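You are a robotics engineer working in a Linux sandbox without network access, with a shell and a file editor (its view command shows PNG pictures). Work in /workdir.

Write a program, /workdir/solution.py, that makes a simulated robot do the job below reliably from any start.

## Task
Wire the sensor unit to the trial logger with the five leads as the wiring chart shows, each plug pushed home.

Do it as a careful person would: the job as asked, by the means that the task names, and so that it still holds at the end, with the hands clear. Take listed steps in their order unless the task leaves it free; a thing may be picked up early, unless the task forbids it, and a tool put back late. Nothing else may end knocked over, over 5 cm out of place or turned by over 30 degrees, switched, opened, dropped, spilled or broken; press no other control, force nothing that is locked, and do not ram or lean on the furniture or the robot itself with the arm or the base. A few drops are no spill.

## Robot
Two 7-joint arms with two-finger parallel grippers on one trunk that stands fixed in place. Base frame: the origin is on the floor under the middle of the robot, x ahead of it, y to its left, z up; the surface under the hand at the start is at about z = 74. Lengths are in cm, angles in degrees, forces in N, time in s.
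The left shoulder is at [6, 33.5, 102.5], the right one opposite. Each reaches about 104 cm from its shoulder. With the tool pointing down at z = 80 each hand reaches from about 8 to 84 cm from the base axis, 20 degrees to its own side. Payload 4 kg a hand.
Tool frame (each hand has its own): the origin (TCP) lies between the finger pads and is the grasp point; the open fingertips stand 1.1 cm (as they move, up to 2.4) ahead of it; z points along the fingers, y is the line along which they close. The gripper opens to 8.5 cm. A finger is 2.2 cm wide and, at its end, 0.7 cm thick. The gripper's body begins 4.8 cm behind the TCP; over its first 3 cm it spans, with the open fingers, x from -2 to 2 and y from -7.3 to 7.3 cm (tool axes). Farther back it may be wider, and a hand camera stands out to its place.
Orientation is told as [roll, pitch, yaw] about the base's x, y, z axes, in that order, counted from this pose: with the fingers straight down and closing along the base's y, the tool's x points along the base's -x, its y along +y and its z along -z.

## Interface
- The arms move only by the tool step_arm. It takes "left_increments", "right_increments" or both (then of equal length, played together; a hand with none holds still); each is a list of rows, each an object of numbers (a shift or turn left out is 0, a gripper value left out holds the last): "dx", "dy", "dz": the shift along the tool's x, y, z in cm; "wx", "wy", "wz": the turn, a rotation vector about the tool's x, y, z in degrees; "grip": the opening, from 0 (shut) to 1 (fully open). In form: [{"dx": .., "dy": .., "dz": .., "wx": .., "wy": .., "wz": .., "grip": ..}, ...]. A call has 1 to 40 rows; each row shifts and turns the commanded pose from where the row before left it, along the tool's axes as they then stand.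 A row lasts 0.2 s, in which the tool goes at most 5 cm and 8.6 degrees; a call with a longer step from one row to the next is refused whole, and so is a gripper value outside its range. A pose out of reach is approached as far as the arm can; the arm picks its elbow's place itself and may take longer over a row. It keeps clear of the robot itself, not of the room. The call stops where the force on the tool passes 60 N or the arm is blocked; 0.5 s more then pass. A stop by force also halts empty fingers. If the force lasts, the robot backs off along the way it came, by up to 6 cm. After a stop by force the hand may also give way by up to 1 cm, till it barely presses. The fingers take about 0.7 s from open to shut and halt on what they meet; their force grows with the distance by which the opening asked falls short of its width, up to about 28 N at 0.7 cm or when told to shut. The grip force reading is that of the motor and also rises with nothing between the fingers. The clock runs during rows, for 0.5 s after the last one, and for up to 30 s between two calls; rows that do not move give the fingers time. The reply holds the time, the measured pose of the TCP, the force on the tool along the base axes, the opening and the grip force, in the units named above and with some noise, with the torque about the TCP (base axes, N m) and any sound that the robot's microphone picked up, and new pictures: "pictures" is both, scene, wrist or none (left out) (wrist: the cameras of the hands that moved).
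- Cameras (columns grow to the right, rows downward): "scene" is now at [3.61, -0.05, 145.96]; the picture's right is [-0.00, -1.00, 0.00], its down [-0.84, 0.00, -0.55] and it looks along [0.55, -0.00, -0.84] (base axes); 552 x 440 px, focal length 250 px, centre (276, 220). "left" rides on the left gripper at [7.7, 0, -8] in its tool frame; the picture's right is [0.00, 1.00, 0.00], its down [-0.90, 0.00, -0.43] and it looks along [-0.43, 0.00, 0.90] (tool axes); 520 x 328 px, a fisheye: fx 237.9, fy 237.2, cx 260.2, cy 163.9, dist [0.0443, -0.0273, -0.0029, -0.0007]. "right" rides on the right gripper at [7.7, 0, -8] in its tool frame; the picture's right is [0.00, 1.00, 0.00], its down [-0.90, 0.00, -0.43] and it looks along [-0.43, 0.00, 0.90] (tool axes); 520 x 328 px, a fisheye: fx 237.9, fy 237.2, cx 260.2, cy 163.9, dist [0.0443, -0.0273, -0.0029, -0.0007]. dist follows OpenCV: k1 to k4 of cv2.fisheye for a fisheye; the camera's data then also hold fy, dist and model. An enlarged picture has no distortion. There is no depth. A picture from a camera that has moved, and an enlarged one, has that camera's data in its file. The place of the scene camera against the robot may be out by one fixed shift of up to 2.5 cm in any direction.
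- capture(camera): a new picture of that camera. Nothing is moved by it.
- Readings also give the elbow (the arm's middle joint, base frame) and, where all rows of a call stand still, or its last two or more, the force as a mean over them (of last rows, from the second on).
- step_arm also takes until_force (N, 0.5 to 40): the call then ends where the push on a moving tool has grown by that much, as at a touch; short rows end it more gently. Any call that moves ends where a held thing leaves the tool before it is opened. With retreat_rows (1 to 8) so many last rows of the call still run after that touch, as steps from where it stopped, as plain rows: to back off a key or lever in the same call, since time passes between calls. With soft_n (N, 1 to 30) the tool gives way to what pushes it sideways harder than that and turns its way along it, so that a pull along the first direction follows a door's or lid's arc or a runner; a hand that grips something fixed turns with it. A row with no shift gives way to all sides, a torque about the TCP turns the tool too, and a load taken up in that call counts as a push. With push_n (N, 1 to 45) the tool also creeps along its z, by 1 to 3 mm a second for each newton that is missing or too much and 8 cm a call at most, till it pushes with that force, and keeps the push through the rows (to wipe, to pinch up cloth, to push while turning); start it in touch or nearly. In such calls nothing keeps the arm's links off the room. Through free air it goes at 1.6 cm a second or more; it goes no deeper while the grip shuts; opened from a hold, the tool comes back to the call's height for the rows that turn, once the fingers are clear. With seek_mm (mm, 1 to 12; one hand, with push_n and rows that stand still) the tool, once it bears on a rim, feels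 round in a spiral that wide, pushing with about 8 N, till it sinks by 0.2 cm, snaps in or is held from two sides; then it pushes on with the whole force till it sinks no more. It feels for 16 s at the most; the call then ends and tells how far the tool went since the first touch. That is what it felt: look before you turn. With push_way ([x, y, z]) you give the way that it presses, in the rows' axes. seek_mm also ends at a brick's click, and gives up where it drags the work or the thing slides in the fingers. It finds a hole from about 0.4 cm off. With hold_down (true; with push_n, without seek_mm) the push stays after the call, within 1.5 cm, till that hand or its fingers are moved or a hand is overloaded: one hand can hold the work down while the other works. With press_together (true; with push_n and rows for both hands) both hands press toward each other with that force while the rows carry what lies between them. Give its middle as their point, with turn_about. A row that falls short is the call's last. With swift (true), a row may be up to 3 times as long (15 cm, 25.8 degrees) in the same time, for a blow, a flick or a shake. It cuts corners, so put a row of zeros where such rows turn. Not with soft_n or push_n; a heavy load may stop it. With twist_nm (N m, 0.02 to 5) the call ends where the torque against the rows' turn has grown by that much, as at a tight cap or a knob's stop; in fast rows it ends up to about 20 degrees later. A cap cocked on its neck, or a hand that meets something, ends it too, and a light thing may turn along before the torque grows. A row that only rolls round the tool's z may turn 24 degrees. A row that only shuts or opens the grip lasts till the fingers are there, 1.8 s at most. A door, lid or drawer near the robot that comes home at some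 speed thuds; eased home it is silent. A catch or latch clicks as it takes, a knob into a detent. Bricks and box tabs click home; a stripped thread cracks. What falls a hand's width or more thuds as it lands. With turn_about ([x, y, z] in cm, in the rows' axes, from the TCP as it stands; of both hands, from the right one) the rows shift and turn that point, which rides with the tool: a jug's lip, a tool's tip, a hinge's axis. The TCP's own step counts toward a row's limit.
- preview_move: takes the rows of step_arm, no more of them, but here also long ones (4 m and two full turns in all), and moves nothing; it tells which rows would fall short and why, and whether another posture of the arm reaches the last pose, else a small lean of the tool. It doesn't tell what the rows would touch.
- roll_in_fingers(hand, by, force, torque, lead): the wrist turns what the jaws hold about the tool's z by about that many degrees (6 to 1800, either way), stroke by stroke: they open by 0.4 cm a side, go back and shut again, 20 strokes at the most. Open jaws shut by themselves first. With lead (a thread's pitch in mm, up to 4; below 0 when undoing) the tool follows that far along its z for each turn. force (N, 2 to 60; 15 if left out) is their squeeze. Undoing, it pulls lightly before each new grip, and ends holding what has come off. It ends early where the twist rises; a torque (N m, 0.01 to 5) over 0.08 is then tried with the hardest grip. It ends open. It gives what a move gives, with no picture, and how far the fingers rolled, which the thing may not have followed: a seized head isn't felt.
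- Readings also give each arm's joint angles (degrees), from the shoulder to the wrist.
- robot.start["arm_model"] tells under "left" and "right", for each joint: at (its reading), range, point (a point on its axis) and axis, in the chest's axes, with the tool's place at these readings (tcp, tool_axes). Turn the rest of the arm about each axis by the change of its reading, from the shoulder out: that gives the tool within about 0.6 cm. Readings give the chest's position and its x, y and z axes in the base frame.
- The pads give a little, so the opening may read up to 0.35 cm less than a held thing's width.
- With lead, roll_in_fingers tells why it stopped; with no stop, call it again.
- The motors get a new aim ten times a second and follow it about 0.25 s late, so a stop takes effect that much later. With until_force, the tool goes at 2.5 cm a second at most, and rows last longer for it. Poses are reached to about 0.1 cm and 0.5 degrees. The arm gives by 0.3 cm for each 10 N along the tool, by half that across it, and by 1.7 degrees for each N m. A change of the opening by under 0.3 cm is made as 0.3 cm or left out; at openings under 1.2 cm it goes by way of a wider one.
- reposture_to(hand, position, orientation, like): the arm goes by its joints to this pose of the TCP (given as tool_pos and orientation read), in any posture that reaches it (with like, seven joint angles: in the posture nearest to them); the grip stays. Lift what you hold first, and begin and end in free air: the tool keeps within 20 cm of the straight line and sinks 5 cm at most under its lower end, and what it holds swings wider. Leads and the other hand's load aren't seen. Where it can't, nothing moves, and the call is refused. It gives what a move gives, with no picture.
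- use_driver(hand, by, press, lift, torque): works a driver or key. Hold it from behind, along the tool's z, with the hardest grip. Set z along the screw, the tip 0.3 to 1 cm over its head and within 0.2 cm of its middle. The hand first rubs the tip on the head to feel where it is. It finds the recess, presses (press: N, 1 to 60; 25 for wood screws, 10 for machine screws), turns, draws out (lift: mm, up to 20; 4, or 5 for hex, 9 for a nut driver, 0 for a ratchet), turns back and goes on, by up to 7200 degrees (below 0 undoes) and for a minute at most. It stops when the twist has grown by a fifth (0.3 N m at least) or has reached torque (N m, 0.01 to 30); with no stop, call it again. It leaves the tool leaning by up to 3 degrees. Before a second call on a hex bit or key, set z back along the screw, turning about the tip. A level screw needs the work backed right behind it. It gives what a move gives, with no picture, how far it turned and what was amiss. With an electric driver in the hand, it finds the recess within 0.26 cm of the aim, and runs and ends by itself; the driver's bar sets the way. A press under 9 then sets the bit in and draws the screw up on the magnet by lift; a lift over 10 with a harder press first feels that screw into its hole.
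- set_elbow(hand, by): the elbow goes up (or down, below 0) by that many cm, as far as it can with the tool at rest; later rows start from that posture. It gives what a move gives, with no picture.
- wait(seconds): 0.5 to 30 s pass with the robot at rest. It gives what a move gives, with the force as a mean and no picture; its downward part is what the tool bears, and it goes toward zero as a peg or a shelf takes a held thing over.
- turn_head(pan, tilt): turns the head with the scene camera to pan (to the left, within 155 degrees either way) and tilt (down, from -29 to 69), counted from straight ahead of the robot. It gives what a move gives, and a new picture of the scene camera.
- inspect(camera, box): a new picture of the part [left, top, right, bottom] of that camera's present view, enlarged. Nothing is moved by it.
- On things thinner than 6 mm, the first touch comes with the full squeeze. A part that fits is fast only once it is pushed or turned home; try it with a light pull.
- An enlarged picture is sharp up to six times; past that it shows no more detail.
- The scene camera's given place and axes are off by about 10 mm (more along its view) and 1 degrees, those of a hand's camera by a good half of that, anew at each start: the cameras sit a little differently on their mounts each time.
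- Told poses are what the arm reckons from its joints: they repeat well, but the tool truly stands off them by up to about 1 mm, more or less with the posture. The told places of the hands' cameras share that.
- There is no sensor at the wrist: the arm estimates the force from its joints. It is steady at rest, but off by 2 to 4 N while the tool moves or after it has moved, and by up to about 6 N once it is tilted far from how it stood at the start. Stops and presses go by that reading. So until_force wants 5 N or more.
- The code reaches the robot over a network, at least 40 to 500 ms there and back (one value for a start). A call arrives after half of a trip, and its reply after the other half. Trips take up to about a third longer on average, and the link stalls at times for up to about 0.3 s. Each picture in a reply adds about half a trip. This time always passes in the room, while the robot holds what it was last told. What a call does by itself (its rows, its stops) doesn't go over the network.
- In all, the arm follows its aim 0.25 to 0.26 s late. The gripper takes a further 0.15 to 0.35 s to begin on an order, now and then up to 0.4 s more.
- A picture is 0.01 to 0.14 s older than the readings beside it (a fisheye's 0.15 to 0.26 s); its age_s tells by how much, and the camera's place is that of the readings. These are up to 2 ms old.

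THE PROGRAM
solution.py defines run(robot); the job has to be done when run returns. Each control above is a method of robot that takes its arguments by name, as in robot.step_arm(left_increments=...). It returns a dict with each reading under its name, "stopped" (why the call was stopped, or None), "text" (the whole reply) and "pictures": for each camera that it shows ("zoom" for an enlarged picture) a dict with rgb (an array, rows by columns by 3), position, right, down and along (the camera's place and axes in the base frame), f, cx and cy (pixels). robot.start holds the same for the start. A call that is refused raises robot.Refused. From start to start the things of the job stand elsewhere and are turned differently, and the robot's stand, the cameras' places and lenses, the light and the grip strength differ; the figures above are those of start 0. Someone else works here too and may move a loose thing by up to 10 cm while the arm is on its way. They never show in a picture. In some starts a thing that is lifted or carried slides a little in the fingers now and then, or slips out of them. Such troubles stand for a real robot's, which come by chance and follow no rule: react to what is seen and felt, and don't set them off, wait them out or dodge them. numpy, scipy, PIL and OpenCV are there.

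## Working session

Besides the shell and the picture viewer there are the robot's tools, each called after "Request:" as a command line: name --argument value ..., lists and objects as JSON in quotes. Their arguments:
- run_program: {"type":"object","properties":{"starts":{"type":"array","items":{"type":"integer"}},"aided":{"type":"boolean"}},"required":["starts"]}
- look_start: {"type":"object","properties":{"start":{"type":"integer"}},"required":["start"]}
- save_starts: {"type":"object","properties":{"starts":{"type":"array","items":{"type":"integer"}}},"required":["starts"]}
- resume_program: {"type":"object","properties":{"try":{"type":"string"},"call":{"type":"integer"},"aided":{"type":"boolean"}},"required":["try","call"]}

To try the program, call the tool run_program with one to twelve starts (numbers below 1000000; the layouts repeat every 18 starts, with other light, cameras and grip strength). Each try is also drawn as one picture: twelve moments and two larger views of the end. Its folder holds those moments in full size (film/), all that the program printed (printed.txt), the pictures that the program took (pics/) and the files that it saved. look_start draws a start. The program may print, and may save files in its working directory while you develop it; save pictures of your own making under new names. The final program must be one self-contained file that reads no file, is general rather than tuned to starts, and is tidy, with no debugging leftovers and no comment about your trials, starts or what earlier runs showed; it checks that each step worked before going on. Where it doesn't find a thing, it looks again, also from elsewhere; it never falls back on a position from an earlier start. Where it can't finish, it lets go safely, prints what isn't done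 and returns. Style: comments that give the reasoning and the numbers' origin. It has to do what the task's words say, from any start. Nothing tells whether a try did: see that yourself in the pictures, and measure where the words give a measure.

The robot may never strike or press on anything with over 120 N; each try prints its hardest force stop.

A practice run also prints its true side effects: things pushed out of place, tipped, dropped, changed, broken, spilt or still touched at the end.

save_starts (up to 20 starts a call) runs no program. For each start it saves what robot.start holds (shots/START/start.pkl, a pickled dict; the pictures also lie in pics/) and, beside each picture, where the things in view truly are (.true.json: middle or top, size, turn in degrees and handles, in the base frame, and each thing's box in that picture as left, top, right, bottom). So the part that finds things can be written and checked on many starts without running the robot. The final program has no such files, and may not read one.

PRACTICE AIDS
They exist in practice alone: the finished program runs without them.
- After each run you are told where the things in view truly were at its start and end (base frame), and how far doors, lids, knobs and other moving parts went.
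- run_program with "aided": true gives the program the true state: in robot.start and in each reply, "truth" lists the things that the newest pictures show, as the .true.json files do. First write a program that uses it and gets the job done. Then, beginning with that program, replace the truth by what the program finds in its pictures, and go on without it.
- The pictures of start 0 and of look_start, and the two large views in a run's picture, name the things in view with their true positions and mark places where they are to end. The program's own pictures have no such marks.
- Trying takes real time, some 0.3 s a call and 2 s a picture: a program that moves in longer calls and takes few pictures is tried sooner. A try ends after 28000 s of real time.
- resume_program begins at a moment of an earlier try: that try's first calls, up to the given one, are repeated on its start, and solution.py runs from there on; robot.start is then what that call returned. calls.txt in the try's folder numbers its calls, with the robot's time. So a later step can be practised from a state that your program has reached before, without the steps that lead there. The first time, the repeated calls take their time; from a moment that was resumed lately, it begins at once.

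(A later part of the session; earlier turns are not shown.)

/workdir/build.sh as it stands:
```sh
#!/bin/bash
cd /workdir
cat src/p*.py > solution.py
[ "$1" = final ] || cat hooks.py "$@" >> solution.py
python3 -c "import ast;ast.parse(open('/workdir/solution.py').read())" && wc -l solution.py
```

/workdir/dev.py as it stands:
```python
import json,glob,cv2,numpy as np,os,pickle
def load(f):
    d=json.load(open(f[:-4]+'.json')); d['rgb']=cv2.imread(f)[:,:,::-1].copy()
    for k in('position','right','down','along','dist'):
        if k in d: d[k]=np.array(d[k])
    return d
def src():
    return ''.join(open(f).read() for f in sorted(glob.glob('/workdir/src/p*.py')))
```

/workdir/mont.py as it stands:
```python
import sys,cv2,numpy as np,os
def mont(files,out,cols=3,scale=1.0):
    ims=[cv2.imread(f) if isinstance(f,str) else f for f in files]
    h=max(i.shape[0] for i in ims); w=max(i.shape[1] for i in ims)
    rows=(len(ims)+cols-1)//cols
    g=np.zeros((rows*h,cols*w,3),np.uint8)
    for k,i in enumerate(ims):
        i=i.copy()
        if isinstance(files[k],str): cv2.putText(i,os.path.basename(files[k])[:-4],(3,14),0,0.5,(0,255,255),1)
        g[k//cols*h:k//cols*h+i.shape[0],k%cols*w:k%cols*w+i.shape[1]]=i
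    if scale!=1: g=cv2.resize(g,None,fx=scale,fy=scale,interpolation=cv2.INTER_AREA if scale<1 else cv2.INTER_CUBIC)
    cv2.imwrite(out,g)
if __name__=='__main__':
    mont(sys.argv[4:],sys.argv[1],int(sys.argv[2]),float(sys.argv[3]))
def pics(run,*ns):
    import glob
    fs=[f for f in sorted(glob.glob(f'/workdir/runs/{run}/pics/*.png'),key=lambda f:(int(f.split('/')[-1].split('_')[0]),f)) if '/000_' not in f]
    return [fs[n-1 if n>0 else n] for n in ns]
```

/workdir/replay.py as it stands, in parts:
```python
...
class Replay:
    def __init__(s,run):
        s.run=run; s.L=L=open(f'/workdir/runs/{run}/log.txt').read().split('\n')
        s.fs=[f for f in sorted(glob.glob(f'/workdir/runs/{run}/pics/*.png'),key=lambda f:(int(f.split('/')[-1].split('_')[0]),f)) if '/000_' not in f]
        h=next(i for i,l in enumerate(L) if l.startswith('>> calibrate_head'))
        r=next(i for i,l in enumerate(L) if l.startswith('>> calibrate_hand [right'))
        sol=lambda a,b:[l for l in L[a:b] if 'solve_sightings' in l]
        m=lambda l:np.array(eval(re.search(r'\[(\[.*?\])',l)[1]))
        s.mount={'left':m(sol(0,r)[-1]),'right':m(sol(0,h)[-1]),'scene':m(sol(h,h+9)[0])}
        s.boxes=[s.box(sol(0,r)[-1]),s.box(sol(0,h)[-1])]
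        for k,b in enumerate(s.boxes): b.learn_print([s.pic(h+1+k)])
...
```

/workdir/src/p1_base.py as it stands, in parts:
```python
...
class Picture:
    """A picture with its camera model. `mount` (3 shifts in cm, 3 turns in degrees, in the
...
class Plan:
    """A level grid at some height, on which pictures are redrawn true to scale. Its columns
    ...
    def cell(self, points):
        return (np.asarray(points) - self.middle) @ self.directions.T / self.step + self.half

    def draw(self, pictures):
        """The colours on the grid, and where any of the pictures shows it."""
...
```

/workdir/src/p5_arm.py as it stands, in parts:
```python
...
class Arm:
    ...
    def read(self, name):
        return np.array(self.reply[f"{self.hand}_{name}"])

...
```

Request:
run_program --starts '[51311,44103,52212,53113,54014,54915,55816,56717]'

```text
start 51311: the program ran to its end; ended at 862 s after 558 calls; force stops 0; side effects: none; picture: runs/034_start51311/film.png
truly, at the start (base frame, cm): red lead middle [42.1, -5.2, 74.3]; red plug middle [36.1, 18.6, 74.7], turned -167.0 degrees; red plug middle [41.4, -29.6, 74.7], turned -14.0 degrees; blue lead middle [47.0, 9.8, 74.3]; blue plug middle [46.5, 34.7, 74.7], turned -179.0 degrees; blue plug middle [47.6, -15.1, 74.7], turned 2.0 degrees; yellow lead middle [30.8, 8.3, 74.3]; yellow plug middle [35.6, 32.2, 74.7], turned 177.0 degrees; yellow plug middle [25.3, -15.5, 74.7], turned -4.0 degrees; green lead middle [41.1, 3.5, 74.4]; green plug middle [39.8, 26.7, 74.7], turned 26.0 degrees; green plug middle [38.1, -20.6, 74.7], turned -176.0 degrees; white lead middle [29.7, 6.7, 74.4]; white plug middle [30.6, 31.0, 74.7], turned 158.0 degrees; white plug middle [29.4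, -17.9, 74.7], turned -13.0 degrees; trial logger middle [56.5, -6.8, 76.4], turned -85.0 degrees
truly, at the end (base frame, cm): red lead middle [57.0, 11.4, 84.9]; red plug middle [56.5, 25.6, 79.4], turned -33.0 degrees; red plug middle [56.1, -2.9, 79.4], turned -173.0 degrees; blue lead middle [60.7, 15.5, 86.7]; blue plug middle [56.1, 21.6, 79.4], turned 35.0 degrees; blue plug middle [55.8, 1.1, 79.4], turned -172.0 degrees; yellow lead middle [56.7, 4.8, 82.3]; yellow plug middle [55.6, 17.7, 79.4], turned 15.0 degrees; yellow plug middle [56.8, -10.8, 79.4], turned -114.0 degrees; green lead middle [61.8, -1.3, 86.3]; green plug middle [55.1, 13.7, 79.4], turned -4.0 degrees; green plug middle [57.1, -14.8, 79.4], turned 133.0 degrees; white lead middle [63.5, 2.4, 84.7]; white plug middle [54.6, 9.7, 79.4], turned 8.0 degrees; white plug middle [56.5, -6.8, 79.4], turned -146.0 degrees

start 44103: the program ran to its end; ended at 964 s after 483 calls; force stops 0; side effects: none; picture: runs/034_start44103/film.png
truly, at the start (base frame, cm): red lead middle [28.9, -1.2, 74.3]; red plug middle [29.4, 23.7, 74.7], turned 178.0 degrees; red plug middle [28.5, -26.1, 74.7], turned -1.0 degrees; blue lead middle [49.7, 2.6, 74.3]; blue plug middle [49.1, 27.5, 74.7], turned -179.0 degrees; blue plug middle [50.4, -22.3, 74.7], turned 2.0 degrees; yellow lead middle [25.0, 13.7, 74.3]; yellow plug middle [24.1, 38.6, 74.7], turned -178.0 degrees; yellow plug middle [26.0, -11.1, 74.7], turned 3.0 degrees; green lead middle [44.1, 15.7, 74.3]; green plug middle [48.6, 40.2, 74.7], turned 169.0 degrees; green plug middle [39.6, -8.8, 74.7], turned -10.0 degrees; white lead middle [31.9, 14.6, 74.3]; white plug middle [30.1, 39.4, 74.7],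 turned -176.0 degrees; white plug middle [33.8, -10.2, 74.7], turned 5.0 degrees; sensor unit middle [57.6, 23.2, 76.4], turned -88.0 degrees
truly, at the end (base frame, cm): red lead middle [61.2, 16.9, 85.5]; red plug middle [57.4, 31.2, 79.4], turned 63.0 degrees; red plug middle [59.0, 1.5, 79.4], turned -176.0 degrees; blue lead middle [59.3, 15.8, 83.5]; blue plug middle [57.5, 27.3, 79.4], turned -111.0 degrees; blue plug middle [58.7, 5.5, 79.4], turned -178.0 degrees; yellow lead middle [63.5, 8.4, 88.0]; yellow plug middle [57.6, 23.2, 79.4], turned 15.0 degrees; yellow plug middle [59.5, -6.5, 79.4], turned 149.0 degrees; green lead middle [63.7, 4.7, 88.1]; green plug middle [59.8, -10.5, 79.4], turned 170.0 degrees; white lead middle [59.8, 3.5, 82.4]; white plug middle [57.8, 15.2, 79.4], turned 4.0 degrees; white plug middle [59.2, -2.5, 79.4], turned 157.0 degrees; sensor unit middle [57.6, 23.2, 76.4], turned -88.0 degrees

start 52212: the program ran to its end; ended at 785 s after 477 calls; force stops 0; side effects: none; picture: runs/034_start52212/film.png
truly, at the start (base frame, cm): red lead middle [35.5, 10.5, 74.3]; red plug middle [37.0, 35.4, 74.7], turned 174.0 degrees; red plug middle [34.9, -14.5, 74.7], turned -1.0 degrees; blue lead middle [44.9, 18.6, 74.3]; blue plug middle [45.2, 43.5, 74.7], turned 179.0 degrees; blue plug middle [44.7, -6.3, 74.7], turned 0.0 degrees; yellow lead middle [33.3, 24.6, 74.3]; yellow plug middle [38.2, 49.0, 74.7], turned 168.0 degrees; yellow plug middle [28.5, 0.2, 74.7], turned -11.0 degrees; green lead middle [41.0, 9.6, 74.3]; green plug middle [42.6, 34.4, 74.7], turned 176.0 degrees; green plug middle [39.6, -15.3, 74.7], turned -3.0 degrees; white lead middle [28.4, 13.6, 74.3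]; white plug middle [30.3, 38.4, 74.7], turned 175.0 degrees; white plug middle [26.6, -11.2, 74.7], turned -4.0 degrees; sensor unit middle [56.6, 26.7, 76.4], turned -95.0 degrees
truly, at the end (base frame, cm): red lead middle [61.4, 20.9, 89.3]; red plug middle [57.3, 34.7, 79.4], turned 2.0 degrees; red plug middle [57.6, 5.5, 79.4], turned 169.0 degrees; blue lead middle [61.7, 17.7, 84.8]; blue plug middle [56.9, 30.7, 79.4], turned -9.0 degrees; blue plug middle [58.7, 9.4, 79.4], turned 115.0 degrees; yellow lead middle [60.5, 11.4, 88.3]; yellow plug middle [56.6, 26.7, 79.4], turned 110.0 degrees; yellow plug middle [55.4, -2.1, 79.4], turned 63.0 degrees; green lead middle [59.2, 9.5, 89.4]; green plug middle [56.3, 22.7, 79.4], turned 28.0 degrees; green plug middle [54.3, -6.0, 79.4], turned 169.0 degrees; white lead middle [63.5, 13.3, 85.9]; white plug middle [56.0, 18.7, 79.4], turned 26.0 degrees; white plug middle [56.5, 1.7, 79.4], turned 172.0 degrees; sensor unit middle [56.6, 26.7, 76.4], turned -95.0 degrees

start 53113: the program ran to its end; ended at 742 s after 450 calls; force stops 0; side effects: none; picture: runs/034_start53113/film.png
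truly, at the start (base frame, cm): red lead middle [47.1, 0.1, 74.3]; red plug middle [45.1, 24.9, 74.7], turned -176.0 degrees; red plug middle [49.2, -24.7, 74.7], turned 5.0 degrees; blue lead middle [56.2, 9.2, 74.3]; blue plug middle [55.7, 34.2, 74.7], turned 1.0 degrees; blue plug middle [55.8, -15.7, 74.7], turned 178.0 degrees; yellow lead middle [35.0, 16.6, 74.3]; yellow plug middle [34.6, 41.5, 74.7], turned -180.0 degrees; yellow plug middle [35.5, -8.3, 74.7], turned 1.0 degrees; green lead middle [54.6, 0.2, 74.3]; green plug middle [49.9, 24.7, 74.7], turned -169.0 degrees; green plug middle [59.6, -24.2, 74.7], turned 12.0 degrees; white lead middle [40.4, 16.7, 74.3]; white plug middle [40.5, 41.6, 74.7], turned 179.0 degrees; white plug middle [40.3, -8.2, 74.7], turned 0.0 degrees; sensor unit middle [65.8, 22.6, 76.4], turned -84.0 degrees
truly, at the end (base frame, cm): red lead middle [66.0, 17.3, 83.9]; red plug middle [65.0, 30.6, 79.4], turned 23.0 degrees; red plug middle [65.0, 1.5, 79.4], turned -169.0 degrees; blue lead middle [67.5, 19.3, 83.5]; blue plug middle [65.4, 26.6, 79.4], turned -1.0 degrees; blue plug middle [65.0, 5.5, 79.4], turned -157.0 degrees; yellow lead middle [71.1, 7.7, 86.8]; yellow plug middle [65.8, 22.6, 79.4], turned -4.0 degrees; yellow plug middle [65.0, -6.5, 79.4], turned -159.0 degrees; green lead middle [71.0, 3.0, 86.8]; green plug middle [66.3, 18.7, 79.4], turned 9.0 degrees; green plug middle [65.0, -10.5, 79.4], turned 131.0 degrees; white lead middle [73.1, 4.0, 84.2]; white plug middle [66.7, 14.7, 79.4], turned 8.0 degrees; white plug middle [65.0, -2.5, 79.4], turned 152.0 degrees

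start 54014: the program ran to its end; ended at 807 s after 479 calls; force stops 0; side effects: none; picture: runs/034_start54014/film.png
truly, at the start (base frame, cm): red lead middle [46.2, 4.7, 74.3]; red plug middle [46.0, 29.6, 74.7], turned -180.0 degrees; red plug middle [46.5, -20.2, 74.7], turned 1.0 degrees; blue lead middle [57.3, 4.9, 74.3]; blue plug middle [57.9, 29.8, 74.7], turned 178.0 degrees; blue plug middle [56.9, -20.0, 74.7], turned -1.0 degrees; yellow lead middle [41.0, -9.4, 74.3]; yellow plug middle [39.1, 15.5, 74.7], turned -176.0 degrees; yellow plug middle [43.1, -34.2, 74.7], turned 6.0 degrees; green lead middle [54.5, -4.1, 74.3]; green plug middle [53.4, 20.7, 74.7], turned -178.0 degrees; green plug middle [55.7, -29.0, 74.7], turned 3.0 degrees; white lead middle [42.7, 1.2, 74.3]; white plug middle [42.6, 26.0, 74.7], turned 179.0 degrees; white plug middle [43.5, -23.7, 74.7], turned 4.0 degrees; trial logger middle [66.3, -13.1, 76.4], turned -99.0 degrees
truly, at the end (base frame, cm): red lead middle [72.8, 4.3, 86.6]; red plug middle [67.5, 20.1, 79.4], turned 2.0 degrees; red plug middle [66.9, -9.1, 79.4], turned 126.0 degrees; blue lead middle [74.7, 4.1, 87.7]; blue plug middle [68.2, 16.2, 79.4], turned 7.0 degrees; blue plug middle [67.6, -5.2, 79.4], turned 139.0 degrees; yellow lead middle [73.3, -3.2, 85.8]; yellow plug middle [68.9, 12.2, 79.4], turned 3.0 degrees; yellow plug middle [65.6, -17.0, 79.4], turned 179.0 degrees; green lead middle [72.3, -7.5, 87.8]; green plug middle [69.6, 8.3, 79.4], turned 4.0 degrees; green plug middle [64.9, -20.9, 79.4], turned 145.0 degrees; white lead middle [75.2, -5.8, 84.3]; white plug middle [70.3, 4.4, 79.4], turned 7.0 degrees; white plug middle [66.3, -13.1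, 79.4], turned 112.0 degrees

start 54915: the program ran to its end; ended at 921 s after 561 calls; force stops 0; side effects: none; picture: runs/034_start54915/film.png
truly, at the start (base frame, cm): red lead middle [43.4, -16.3, 74.3]; red plug middle [42.8, 8.5, 74.7], turned -179.0 degrees; red plug middle [44.0, -41.2, 74.7], turned 2.0 degrees; blue lead middle [59.0, -14.7, 74.3]; blue plug middle [53.8, 9.7, 74.7], turned 13.0 degrees; blue plug middle [63.9, -39.1, 74.7], turned -170.0 degrees; yellow lead middle [29.9, -5.7, 74.3]; yellow plug middle [30.3, 19.2, 74.7], turned 179.0 degrees; yellow plug middle [29.5, -30.6, 74.7], turned 1.0 degrees; green lead middle [39.5, -14.8, 74.3]; green plug middle [40.7, 10.1, 74.7], turned 174.0 degrees; green plug middle [39.4, -39.7, 74.7], turned 0.0 degrees; white lead middle [37.0, 0.4, 74.3]; white plug middle [37.3, 25.2, 74.7], turned 177.0 degrees; white plug middle [30.3, -23.1, 74.8], turned 20.0 degrees; trial logger middle [59.3, -18.4, 76.5], turned -87.0 degrees
truly, at the end (base frame, cm): red lead middle [64.7, -1.4, 88.7]; red plug middle [62.7, 14.9, 79.4], turned -151.0 degrees; red plug middle [59.2, -14.4, 79.4], turned -168.0 degrees; blue lead middle [60.1, -3.5, 82.5]; blue plug middle [62.8, 10.9, 79.4], turned 153.0 degrees; blue plug middle [59.0, -10.4, 79.4], turned -173.0 degrees; yellow lead middle [66.6, -8.6, 87.3]; yellow plug middle [62.8, 6.9, 79.4], turned 9.0 degrees; yellow plug middle [59.6, -22.4, 79.4], turned 138.0 degrees; green lead middle [66.2, -10.9, 88.4]; green plug middle [62.9, 2.9, 79.4], turned 27.0 degrees; green plug middle [59.9, -26.4, 79.4], turned -179.0 degrees; white lead middle [68.7, -11.4, 86.6]; white plug middle [63.0, -1.1, 79.4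], turned -1.0 degrees; white plug middle [59.4, -18.4, 79.4], turned -152.0 degrees

start 55816: the program ran to its end; ended at 910 s after 445 calls; force stops 0; side effects: none; picture: runs/034_start55816/film.png
truly, at the start (base frame, cm): red lead middle [46.7, -4.5, 74.3]; red plug middle [44.2, 20.3, 74.7], turned -175.0 degrees; red plug middle [49.3, -29.2, 74.7], turned 6.0 degrees; blue lead middle [55.6, 5.4, 74.3]; blue plug middle [56.7, 30.3, 74.7], turned 177.0 degrees; blue plug middle [54.6, -19.5, 74.7], turned -2.0 degrees; yellow lead middle [34.2, 7.3, 74.3]; yellow plug middle [34.4, 32.2, 74.7], turned 179.0 degrees; yellow plug middle [34.0, -17.6, 74.7], turned 0.0 degrees; green lead middle [50.4, 6.5, 74.3]; green plug middle [50.8, 31.4, 74.7], turned 179.0 degrees; green plug middle [50.1, -18.4, 74.7], turned 0.0 degrees; white lead middle [38.7, -0.1, 74.3]; white plug middle [39.7, 24.8, 74.7], turned 177.0 degrees; white plug middle [37.8, -25.0, 74.7], turned -2.0 degrees; trial logger middle [65.6, -8.6, 76.4], turned -77.0 degrees
truly, at the end (base frame, cm): red lead middle [69.5, 11.3, 88.3]; red plug middle [65.1, 25.1, 79.4], turned 34.0 degrees; red plug middle [64.7, -4.7, 79.4], turned -164.0 degrees; blue lead middle [66.2, 14.1, 84.8]; blue plug middle [65.4, 21.1, 79.4], turned 26.0 degrees; blue plug middle [63.8, -0.8, 79.4], turned -163.0 degrees; yellow lead middle [71.6, 1.6, 87.0]; yellow plug middle [65.7, 17.1, 79.4], turned -4.0 degrees; yellow plug middle [66.4, -12.5, 79.4], turned 172.0 degrees; green lead middle [68.5, -0.3, 87.3]; green plug middle [66.0, 13.1, 79.4], turned 2.0 degrees; green plug middle [67.3, -16.4, 79.4], turned -177.0 degrees; white lead middle [72.7, 3.1,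 87.5]; white plug middle [66.3, 9.1, 79.4], turned 15.0 degrees; white plug middle [65.6, -8.6, 79.4], turned -168.0 degrees

start 56717: the program ran to its end; ended at 836 s after 476 calls; force stops 0; side effects: none; picture: runs/034_start56717/film.png
truly, at the start (base frame, cm): red lead middle [46.3, -2.2, 74.3]; red plug middle [47.0, 22.7, 74.7], turned 178.0 degrees; red plug middle [45.6, -27.0, 74.7], turned -1.0 degrees; blue lead middle [55.3, -5.4, 74.3]; blue plug middle [54.3, 19.5, 74.7], turned -178.0 degrees; blue plug middle [56.4, -30.3, 74.7], turned 3.0 degrees; yellow lead middle [35.2, -6.3, 74.3]; yellow plug middle [35.2, 18.6, 74.7], turned 180.0 degrees; yellow plug middle [35.3, -31.2, 74.7], turned 1.0 degrees; green lead middle [48.7, -11.6, 74.3]; green plug middle [48.2, 13.3, 74.7], turned -179.0 degrees; green plug middle [49.3, -36.5, 74.7], turned 2.0 degrees; white lead middle [40.2, -8.1, 74.3]; white plug middle [40.8, 16.8, 74.7], turned 178.0 degrees; white plug middle [39.6, -33.0, 74.7], turned -1.0 degrees; trial logger middle [65.0, -17.5, 76.4], turned -90.0 degrees
truly, at the end (base frame, cm): red lead middle [64.7, -0.4, 83.6]; red plug middle [62.8, 15.7, 79.4], turned -2.0 degrees; red plug middle [65.0, -13.5, 79.4], turned 154.0 degrees; blue lead middle [63.6, 1.6, 83.5]; blue plug middle [62.9, 11.7, 79.4], turned 41.0 degrees; blue plug middle [65.0, -9.5, 79.4], turned 175.0 degrees; yellow lead middle [70.2, -7.4, 86.0]; yellow plug middle [65.0, -21.5, 79.4], turned -160.0 degrees; green lead middle [68.5, -11.4, 88.9]; green plug middle [63.0, 3.7, 79.4], turned 4.0 degrees; green plug middle [65.0, -25.5, 79.4], turned 137.0 degrees; white lead middle [69.9, -10.7, 86.8]; white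 plug middle [63.1, -0.3, 79.4], turned 0.0 degrees; white plug middle [65.0, -17.5, 79.4], turned 135.0 degrees
```

```bash
cd /workdir; cat s.sh; ./s.sh 034; awk '/>> calibrate_hand/{f=1} />> study_chart/{exit} f&&/solve_sightings|#/{print}' runs/034_start51311/log.txt | cut -c1-200; grep -n "!!\|\[S:" runs/034_start44103/log.txt | cut -c1-260
```

```text
#!/bin/bash
python3 summ.py $1 | sed -E 's/(red|blue|yellow|green|white)([01][LR][0-9]+)c[0-9]+@[0-9]+/\1\2/g; s/(red|blue|yellow|green|white)([01][LR])/\U\1\E\2/g; s/(R)ED|(B)LUE|(Y)ELLOW|(G)REEN|(W)HITE/\1\2\3\4\5/g; s/ r-?0\.[12][0-9]//g; s/SHIFT-(.)[a-z]*/sh-\1/g; s/^[0-9]+_start//' | cut -c1-${2:-420} | grep .
cat runs/$1_*/printed.txt | sort | uniq -c
44103 t=960 Y0R60 sh-y@142 Y1L50 R1R50 sh-r@308 sh-r@342 R0L50 W0L60 W1L50 sh-g@563 G0L60 G1L50 sh-b@718 B1R40 B0R50 
51311 t=860 W0R50 W1L50 Y0L60 Y1L50 G0R40 G1L40 nosnap R1R50 R0R50 sh-b@661 sh-b@690 B1R50 nosnap r0.35 RAKE@766 B0R50 REF@852 rNone REVISIT@871 nosnap RAKE@899 nosnap rNone REVISIT@931 nosnap 
52212 t=784 W1R40 sh-w@139 W0R50 sh-y@242 sh-y@277 Y0L60 Y1L50 R1R40 R0L50 sh-g@559 G1R50 G0R50 sh-b@716 B0L60 B1L50 
53113 t=740 Y0L60 sh-y@137 Y1L50 W0L50 W1L50 R1R50 R0L50 sh-b@487 sh-b@517 B1L50 B0L50 sh-g@671 G0L50 G1L40 
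54014 t=805 Y1R50 sh-y@140 Y0R50 W0L50 W1L50 R0L50 R1L50 sh-g@498 G0R50 G1L40 sh-b@655 B0L40 B1L50 r-0.52 REVISIT@809 r-0.39 REVISIT@858 r-0.39 
54915 t=920 sh-b@75 TIP_BOX@87 sh-b@128 TIP_BOX@140 sh-b@179 TIP_BOX@191 W0L50 W1L50 Y0L50 sh-y@425 Y1L50 G1R60 sh-g@586 G0R50 R1R60 R0R50 sh-b@807 sh-b@836 B1R50 B0R50 
55816 t=905 Y0L50 sh-y@138 Y1L50 W1R50 sh-w@302 W0R50 R1R50 R0L40 G0L50 G1L50 sh-b@660 B1R50 B0L40 
56717 t=834 Y0L50 sh-y@140 Y1L50 W0L50 W1R50 R0L50 sh-r@427 R1L50 sh-g@524 G0R50 G1R50 sh-b@678 sh-b@707 B1R50 B0R50 
   #13 repo t40.1 l [53.62,10.37,92.43] o34.9,-90.0 F[1.6,0.5,3.0] w8.53/0.1 q[34,53,-16,58,-144,-97,40] 
   #15 capture left pic4
  = solve_sightings [[-0.06,0.12,0.57,0.18,0.04,-0.02] [<box [55.01, 18.07, 78.85] -96.3>] 0.07]
   #16 repo t44.8 l [51.82,15.46,87.02] o30.1,-139.8 F[2.8,-1.9,1.0] w8.53/0.0 q[16,38,-34,105,-116,-59,52] 
   #18 capture left pic5
  = solve_sightings [[0.45,-0.07,0.41,0.66,-0.06,-0.0] [<box [55.57, 18.05, 78.83] -96.3>] 0.14]
   #19 repo t50.7 l [53.18,19.45,90.44] o-4.9,-29.9 F[-0.1,-1.8,-0.1] w8.53/0.1 q[-17,41,-54,94,-142,-60,-18] 
   #21 capture left pic6
  = solve_sightings [[0.11,0.09,0.68,0.26,-0.55,0.68] [<box [55.44, 18.19, 78.48] -95.7>] 0.35]
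   #22 repo t57.2 l [51.9,17.87,85.88] o-24.9,5.2 F[2.2,-0.6,0.3] w8.53/0.0 q[-9,38,-51,118,-101,-43,-100] 
   #24 capture left pic7
  = solve_sightings [[-0.33,0.33,-0.06,-0.38,-1.21,1.29] [<box [55.22, 18.3, 79.2] -95.0>] 1.00]
  = solve_sightings [[0.04,-0.02,0.28,0.42,-0.41,1.01] [<box [55.34, 18.26, 78.87] -95.4>] 0.16]
   #25 step t59.6 l [51.9,17.88,88.03] o-24.9,5.2 F[0.0,-0.7,-2.7] w8.53/0.1 q[-11,36,-53,116,-106,-44,-95] 
   #26 repo t67.8 l [42.01,54.03,101.96] o28.1,-65.0 F[2.4,-3.5,-0.8] w8.53/0.0 q[-44,27,-49,94,-135,-86,50] 
   #27 step t68.5 r [42.0,-53.99,101.99] o28.0,65.0 F[-1.5,-1.2,0.4] w8.53/0.0 q[-44,28,-50,93,-135,-87,50] 
   #28 repo t73.5 r [54.65,-2.67,92.49] o34.8,89.9 F[0.3,-2.6,-0.1] w8.53/0.1 q[45,62,3,36,-157,-106,48] 
   #30 capture right pic8
  = solve_sightings [[0.06,-0.06,-0.35,0.02,-0.02,0.03] [<box [56.14, -7.53, 78.82] -85.6>] 0.04]
   #31 repo t77.9 r [52.98,-4.89,86.95] o29.8,140.3 F[0.0,-0.4,0.6] w8.53/0.1 q[22,51,-46,88,-113,-76,51] 
   #33 capture right pic9
  = solve_sightings [[-0.19,0.44,-0.45,0.14,0.06,0.03] [<box [56.42, -6.96, 78.82] -85.7>] 0.04]
   #34 repo t84.0 r [54.04,-8.31,90.46] o-5.1,30.0 F[-0.9,-1.7,-1.0] w8.53/0.0 q[-2,46,-53,84,-139,-65,-28] 
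   #36 capture right pic10
  = solve_sightings [[-0.32,0.38,-0.47,0.37,-0.13,0.34] [<box [56.45, -6.9, 78.84] -85.4>] 0.06]
   #37 repo t90.2 r [52.93,-6.59,86.25] o-24.8,-4.8 F[-0.7,-0.5,1.8] w8.53/0.0 q[6,46,-54,104,-105,-56,-102] 
   #39 capture right pic11
  = solve_sightings [[-0.25,0.47,-0.49,0.12,-0.02,0.41] [<box [56.42, -6.91, 78.87] -85.3>] 0.13]
   #40 repo t100.2 r [42.01,-54.02,101.97] o28.0,65.1 F[-0.3,-1.1,-0.3] w8.53/0.1 q[-44,27,-50,93,-135,-87,50] 
   #41 inspect scene pic12
   #42 inspect scene pic13
  = solve_sightings [[-0.04,-2.19,-0.23,0.51,1.18,0.11] [<box [55.33, 17.96, 78.82] -95.9> <box [56.43, -6.61, 78.91] -84.9>] 0.43]
   #43 inspect scene pic14
   #44 inspect scene pic15
   #45 inspect scene pic16
278:   #159 step t337.9 r [57.27,1.49,84.31] o-39.9,3.8 F[0.2,0.5,1.7] w1.41/36.4 q[16,54,-49,103,-79,-59,-117] [S:ose now lies on the row's line, as far along as the tool got] | stopped in row 8 (right hand): the force on the tool changed by as much as was as
407:   #226 step t476.0 l [55.73,30.45,84.22] o-39.3,21.2 F[-2.5,3.3,-0.3] w1.41/36.9 q[11,33,-8,128,-63,-30,-150] [S:ose now lies on the row's line, as far along as the tool got] | stopped in row 8 (left hand): the force on the tool changed by as much as was 
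732:   #405 step t816.0 l [43.06,27.26,77.42] o0.3,7.7 F[-0.9,1.7,0.0] w3.19/36.4 q[-13,40,-30,119,-142,-32,-53] [S:ose now lies on the row's line, as far along as the tool got] | stopped in row 2 (left hand): the force on the tool changed by as much as was as
```

```bash
cd /workdir; python3 - <<'E'
L=[l.split() for l in open('runs/032_start44103/calls.txt')]
out='';prev=0
for n,t,_,name,*r in L:
    t=float(t); c={'step_arm':'s','reposture_to':'R','capture':'C','inspect':'i','turn_head':'H'}.get(name,name)
    if c=='R': c='R%.0f'%(t-prev)
    if c=='i' and out.endswith('i i '): c='i\n[%s@%.0f]'%(n,t)
    out+=c+' '; prev=t
print(out)
E
ls runs/032_start44103/film
```

```text
s s R5 R4 R2 R5 R3 R6 H i i s R4 s C R4 s C R5 s C R6 s C R9 s R4 s C R6 s C R5 s C R10 s C R5 i i i
[42@116] i i i
[45@118] i R9 R4 R2 s s C s s s s s s i s R3 R4 s C s s i s s s s s s s s i s R6 R5 R3 i i i
[83@192] R8 R3 s s C s s s s s s s s R3 R3 i i i
[101@229] R8 R2 R4 s s C s s s s s s i s R3 R3 s C s s i s s s s s s s s i s R5 R4 R4 i i i
[138@299] R9 s s C s s s s s s i s R4 R2 s C s s i s s s s s s s s i s R4 R5 i i i
[172@362] R9 R2 s s C s s s s s s s s R3 R4 i i i
[190@402] R8 R3 s s C s s s s s s s s R4 R3 i i i
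[208@441] R10 s s C s s s s s s s s R3 R5 i i i
[225@479] R8 s s C s s s s s s s s R3 i i i
[241@510] R6 R2 s R2 R3 i i i
[249@527] R6 R2 R3 R3 i i i
[256@542] R10 s s C s s s s s s i s R2 R3 s C s s i s s s s s s s s i s R4 R4 i i i
[290@602] R6 R2 R4 i i i
[296@616] R7 R2 R5 R1 s s C s s s s s s i s R3 R3 s C s s i s s s s s s s s i s R5 R4 R4 i i i
[334@688] R6 R2 s R2 R3 i i i
[342@705] R10 s s C s s s s s s s s R3 i i i
[358@737] R8 R4 s s C s s s s s s i s R2 R3 s C s s i s s s s s s s s s i s s s s s s s s s i s R4 R5 i i i
[404@816] R13 s s C s s s s s s s s R3 i i i
[420@851] R11 s s C s s s s s s i s R4 R2 s C s s i s s s s s s s s i s R3 R4 i i i
[454@913] R8 R4 s s C s s s s s s i s R2 R3 s C s s i s s s s s s s s i s R4 R6 i i i
[489@976] R8 s s C s s s s s s s s R3 i i i
[505@1010] R12 s s C s s s s s s s s R5 i i i
[521@1048] R11 s s C s s s s s s i s R3 R4 s C s s i s s s s s s s s i s s s s s s s s s s s s i s R5 R4 i i i
[568@1131] R6 R2 R4 s s C s s s s s s i s R5 R4 s C s s i s s s s s s s s i s R7 R5 R4 i i i
[605@1204] i s R5 R5 s C s s i s R5 R6 i i i
[620@1239] i s R6 s C s s i s R6 i i i
[633@1265] i i 
00_0s.png
01_32s.png
02_76s.png
03_142s.png
04_211s.png
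05_294s.png
06_413s.png
07_582s.png
08_762s.png
09_936s.png
10_1094s.png
11_1267s.png
```

```bash
cd /workdir; sed -n 240,256p runs/032_start44103/calls.txt; cat > solution.py <<'E'
def run(robot):
    print(robot.start["text"])
    robot.capture(camera="scene")
    robot.capture(camera="right")
E
```

```text
240 509.6 s inspect
241 510.1 s inspect
242 516.1 s reposture_to
243 518.1 s reposture_to
244 520.4 s step_arm
245 522.9 s reposture_to
246 525.5 s reposture_to
247 525.9 s inspect
248 526.5 s inspect
249 527.0 s inspect
250 533.0 s reposture_to
251 535.2 s reposture_to
252 537.8 s reposture_to
253 540.5 s reposture_to
254 540.9 s inspect
255 541.6 s inspect
256 542.3 s inspect
```

Request:
resume_program --try "032_start44103" --call 243

```text
start 44103: the program ran to its end; ended at 519 s after 2 calls; force stops 0; side effects: none; picture: runs/035_start44103/film.png
truly, at the start (base frame, cm): red lead middle [28.9, -1.2, 74.3]; red plug middle [29.4, 23.7, 74.7], turned 178.0 degrees; red plug middle [28.5, -26.1, 74.7], turned -1.0 degrees; blue lead middle [49.7, 2.6, 74.3]; blue plug middle [49.1, 27.5, 74.7], turned -179.0 degrees; blue plug middle [50.4, -22.3, 74.7], turned 2.0 degrees; yellow lead middle [25.0, 13.7, 74.3]; yellow plug middle [24.1, 38.6, 74.7], turned -178.0 degrees; yellow plug middle [26.0, -11.1, 74.7], turned 3.0 degrees; green lead middle [44.1, 15.7, 74.3]; green plug middle [48.6, 40.2, 74.7], turned 169.0 degrees; green plug middle [39.6, -8.8, 74.7], turned -10.0 degrees; white lead middle [31.9, 14.6, 74.3]; white plug middle [30.1, 39.4, 74.7], turned -176.0 degrees; white plug middle [33.8, -10.2, 74.7], turned 5.0 degrees; sensor unit middle [57.6, 23.2, 76.4], turned -88.0 degrees
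truly, at the end (base frame, cm): red lead middle [54.7, 17.4, 81.0]; red plug middle [39.9, 34.6, 74.7], turned 39.0 degrees; blue lead middle [49.7, 2.6, 74.3]; blue plug middle [49.0, 27.5, 74.7], turned 11.0 degrees; blue plug middle [50.2, -22.3, 74.7], turned 176.0 degrees; yellow lead middle [61.1, 7.5, 90.2]; yellow plug middle [57.6, 23.2, 79.4], turned 14.0 degrees; yellow plug middle [59.5, -6.5, 79.4], turned 159.0 degrees; green lead middle [44.1, 15.7, 74.3]; green plug middle [48.5, 40.2, 74.7], turned 164.0 degrees; green plug middle [39.5, -8.8, 74.7], turned -4.0 degrees; white lead middle [31.9, 14.6, 74.3]; white plug middle [30.0, 39.4, 74.7], turned 162.0 degrees; white plug middle [33.6, -10.2, 74.7], turned 20.0 degrees; sensor unit middle [57.6, 23.2, 76.4], turned -88.0 degrees
clock: 518.1
left_tool_pos: [41.91, 54.03, 102.11]
left_orientation: [0.2, 27.9, -64.7]
left_contact_force: [-2.1, 0.7, 0.3]
left_torque: [0.27, -0.32, -0.18]
left_width: 2.55
left_finger_force: 0.1
left_joint angles: [-43.9, 27.3, -49.4, 93.2, -135.6, -86.8, 50.0]
left_elbow: [19.1, 46.7, 140.11]
right_tool_pos: [88.43, -24.83, 114.27]
right_orientation: [-55.3, 47.3, 110.6]
right_contact_force: [-16.1, -13.6, 0.9]
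right_torque: [-0.2, -0.13, -0.58]
right_width: 2.88
right_finger_force: 10.2
right_joint angles: [-9.6, 44.3, -44.1, 69.9, -80.5, -38.2, 60.9]
right_elbow: [34.59, -38.51, 132.92]
chest position: [-0.06, -0.07, 102.47]
chest axes: [[1.0, 0.0005, 0.0007], [-0.0005, 1.0, 0.0008], [-0.0007, -0.0008, 1.0]]
head pan, tilt: [0.1, 52.0]
stops so far: 1
stopped (right hand): the arm was blocked (hand on something outside); the commanded pose is now the measured one
```

```bash
cd /workdir; ./build.sh final; ls runs/035_start44103/pics runs/035_start44103/film; python3 - <<'E'
import cv2,glob,numpy as np
fs=sorted(glob.glob('runs/035_start44103/pics/*.png'))
ims=[cv2.imread(f) for f in fs[-2:]]
ims=[cv2.resize(i,(int(i.shape[1]*660/i.shape[0]),660)) for i in ims]
cv2.imwrite('v/a.png',np.hstack(ims))
E
```

```text
1930 solution.py
runs/035_start44103/film:
00_0s.png
01_24s.png
02_51s.png
03_82s.png
04_114s.png
05_152s.png
06_183s.png
07_237s.png
08_294s.png
09_371s.png
10_461s.png
11_519s.png

runs/035_start44103/pics:
286_scene.json
286_scene.png
287_right.json
287_right.png
```

View /workdir/v/a.png

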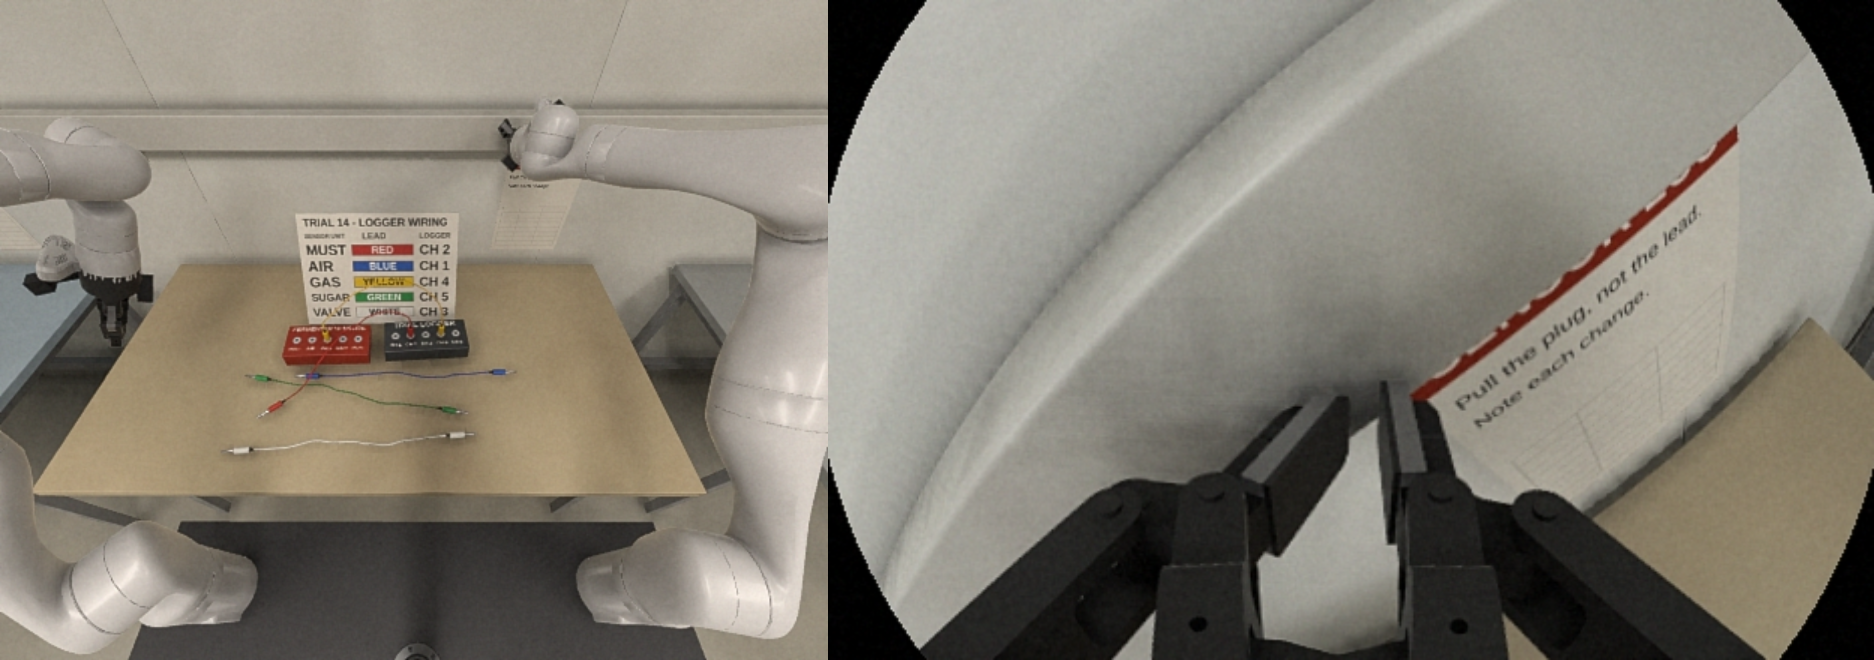

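View /workdir/runs/035_start44103/film.png

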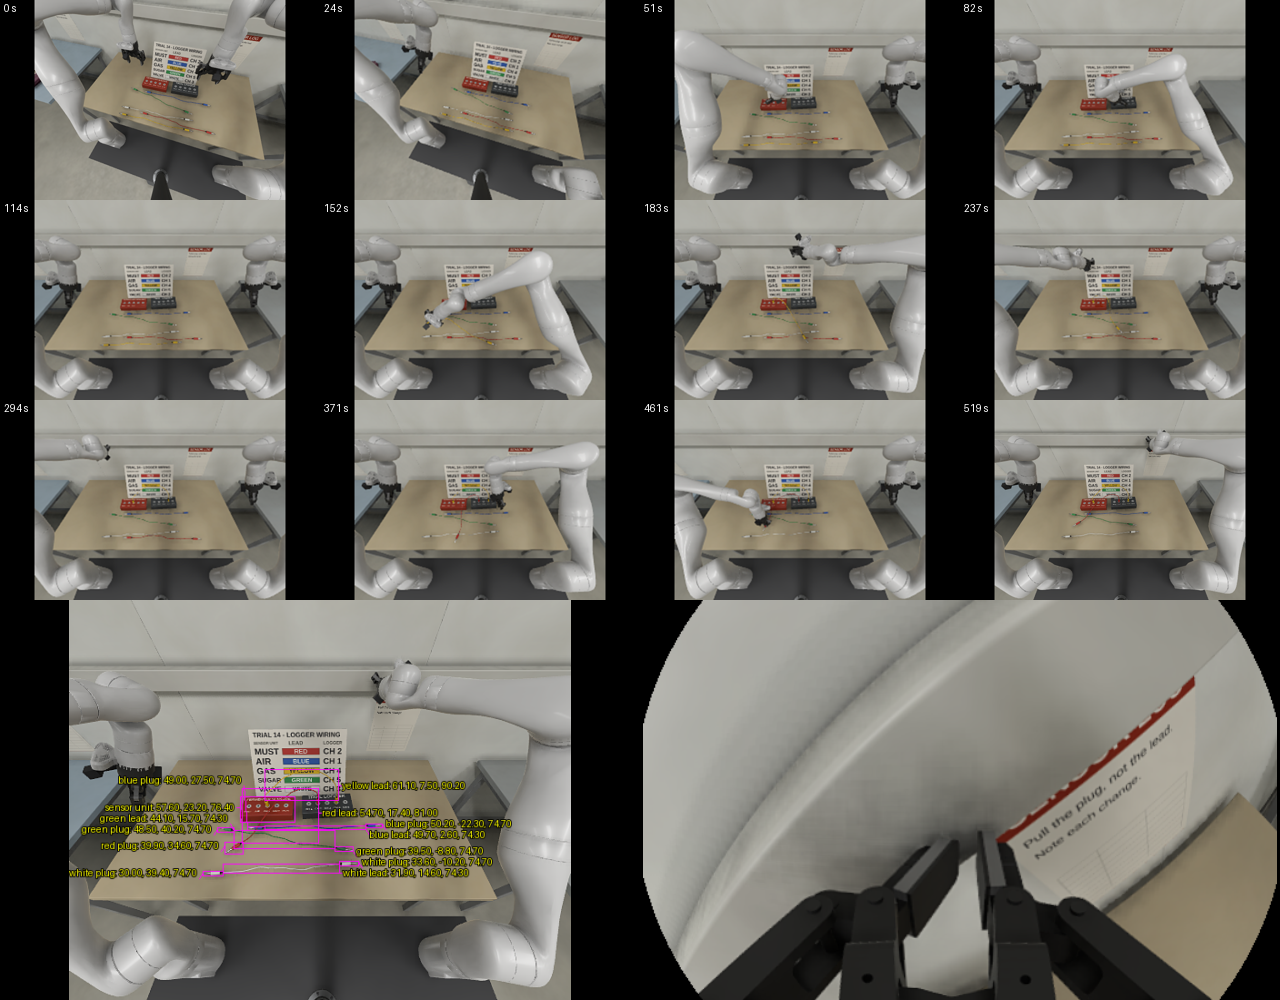

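```bash
cd /workdir; cat replay.py | head -60; cat > t_wall.py <<'E'
from replay import *
import re
rows=[];ims=[]
seen=set()
for d in sorted(glob.glob('runs/03[0-4]_*')):
    k=int(d.split('start')[1])
    if k%18 in seen or not os.path.exists(d+'/log.txt'): continue
    seen.add(k%18)
    log=open(d+'/log.txt').read()
    l=log[log.index('>> calibrate_head'):]; l=[x for x in l.split('\n') if 'solve_sightings' in x][0]
    nums=[float(x) for x in re.findall(r'-?\d+\.\d+',l)]
    mount=np.array(nums[:6]); mid=(np.array(nums[6:9])+np.array(nums[10:13]))/2
    f=[f for f in sorted(glob.glob(d+'/pics/*_scene.png')) if '/000_' not in f][0]
    p=Picture(load(f),mount)
    plan=Plan([mid[0]+5,0,74],-90,(90,55),0.4)
    rgb,_=plan.draw([p]); im=rgb[...,::-1].astype(np.uint8).copy()
    for dx in (20,25,30): 
        r=int(plan.cell([mid[0]+dx,0,74])[1]); im[r,::4]=(0,0,255)
    cv2.putText(im,f'{k%18} {mid[0]:.0f},{mid[1]:.0f}',(5,20),0,0.6,(255,0,0),2)
    ims.append((k%18,im))
ims=[i for _,i in sorted(ims,key=lambda x:x[0])]
print(len(ims))
while len(ims)%4: ims.append(ims[0]*0)
cv2.imwrite('v/a.png',np.vstack([np.hstack(ims[i:i+4]) for i in range(0,len(ims),4)]))
E
sed -i '1a import os' t_wall.py; python3 t_wall.py
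```

```text
import re
from dev import *
from mont import *
exec(src())
class Replay:
    def __init__(s,run):
        s.run=run; s.L=L=open(f'/workdir/runs/{run}/log.txt').read().split('\n')
        s.fs=[f for f in sorted(glob.glob(f'/workdir/runs/{run}/pics/*.png'),key=lambda f:(int(f.split('/')[-1].split('_')[0]),f)) if '/000_' not in f]
        h=next(i for i,l in enumerate(L) if l.startswith('>> calibrate_head'))
        r=next(i for i,l in enumerate(L) if l.startswith('>> calibrate_hand [right'))
        sol=lambda a,b:[l for l in L[a:b] if 'solve_sightings' in l]
        m=lambda l:np.array(eval(re.search(r'\[(\[.*?\])',l)[1]))
        s.mount={'left':m(sol(0,r)[-1]),'right':m(sol(0,h)[-1]),'scene':m(sol(h,h+9)[0])}
        s.boxes=[s.box(sol(0,r)[-1]),s.box(sol(0,h)[-1])]
        for k,b in enumerate(s.boxes): b.learn_print([s.pic(h+1+k)])
    def box(s,l):
        m=re.search(r'<box (\[.*?\]) (\S+)>',l); return Box(eval(m[1]),float(m[2]))
    def pic(s,i):
        m=re.search(r'(\w+) pic(\d+)',s.L[i]); return Picture(load(s.fs[int(m[2])-1]),s.mount[m[1]])
    def plug(s,l,k=0):
        m=re.findall(r'<(\w+) (\[.*?\]) az(\S+) el(\S+)>',l)[k]; return Plug(m[0],eval(m[1]),heading(float(m[2]),float(m[3])))
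    def arm(s,i):
        l=next(s.L[k] for k in range(i,0,-1) if re.match(r'   #\d+ (step|repo)',s.L[k]))
        m=re.search(r' ([lr]) (\[.*?\]) o(\S+),(\S+) ',l); a=Arm.__new__(Arm); a.hand={'l':'left','r':'right'}[m[1]]
        # exact axes from the told camera
        a.reply={a.hand+'_tool_pos':eval(m[2]),a.hand+'_orientation':[0,float(m[3]),float(m[4])],a.hand+'_width':1.4}
        return a
    def find(s,start): return [i for i,l in enumerate(s.L) if l.startswith(start)]
18
```

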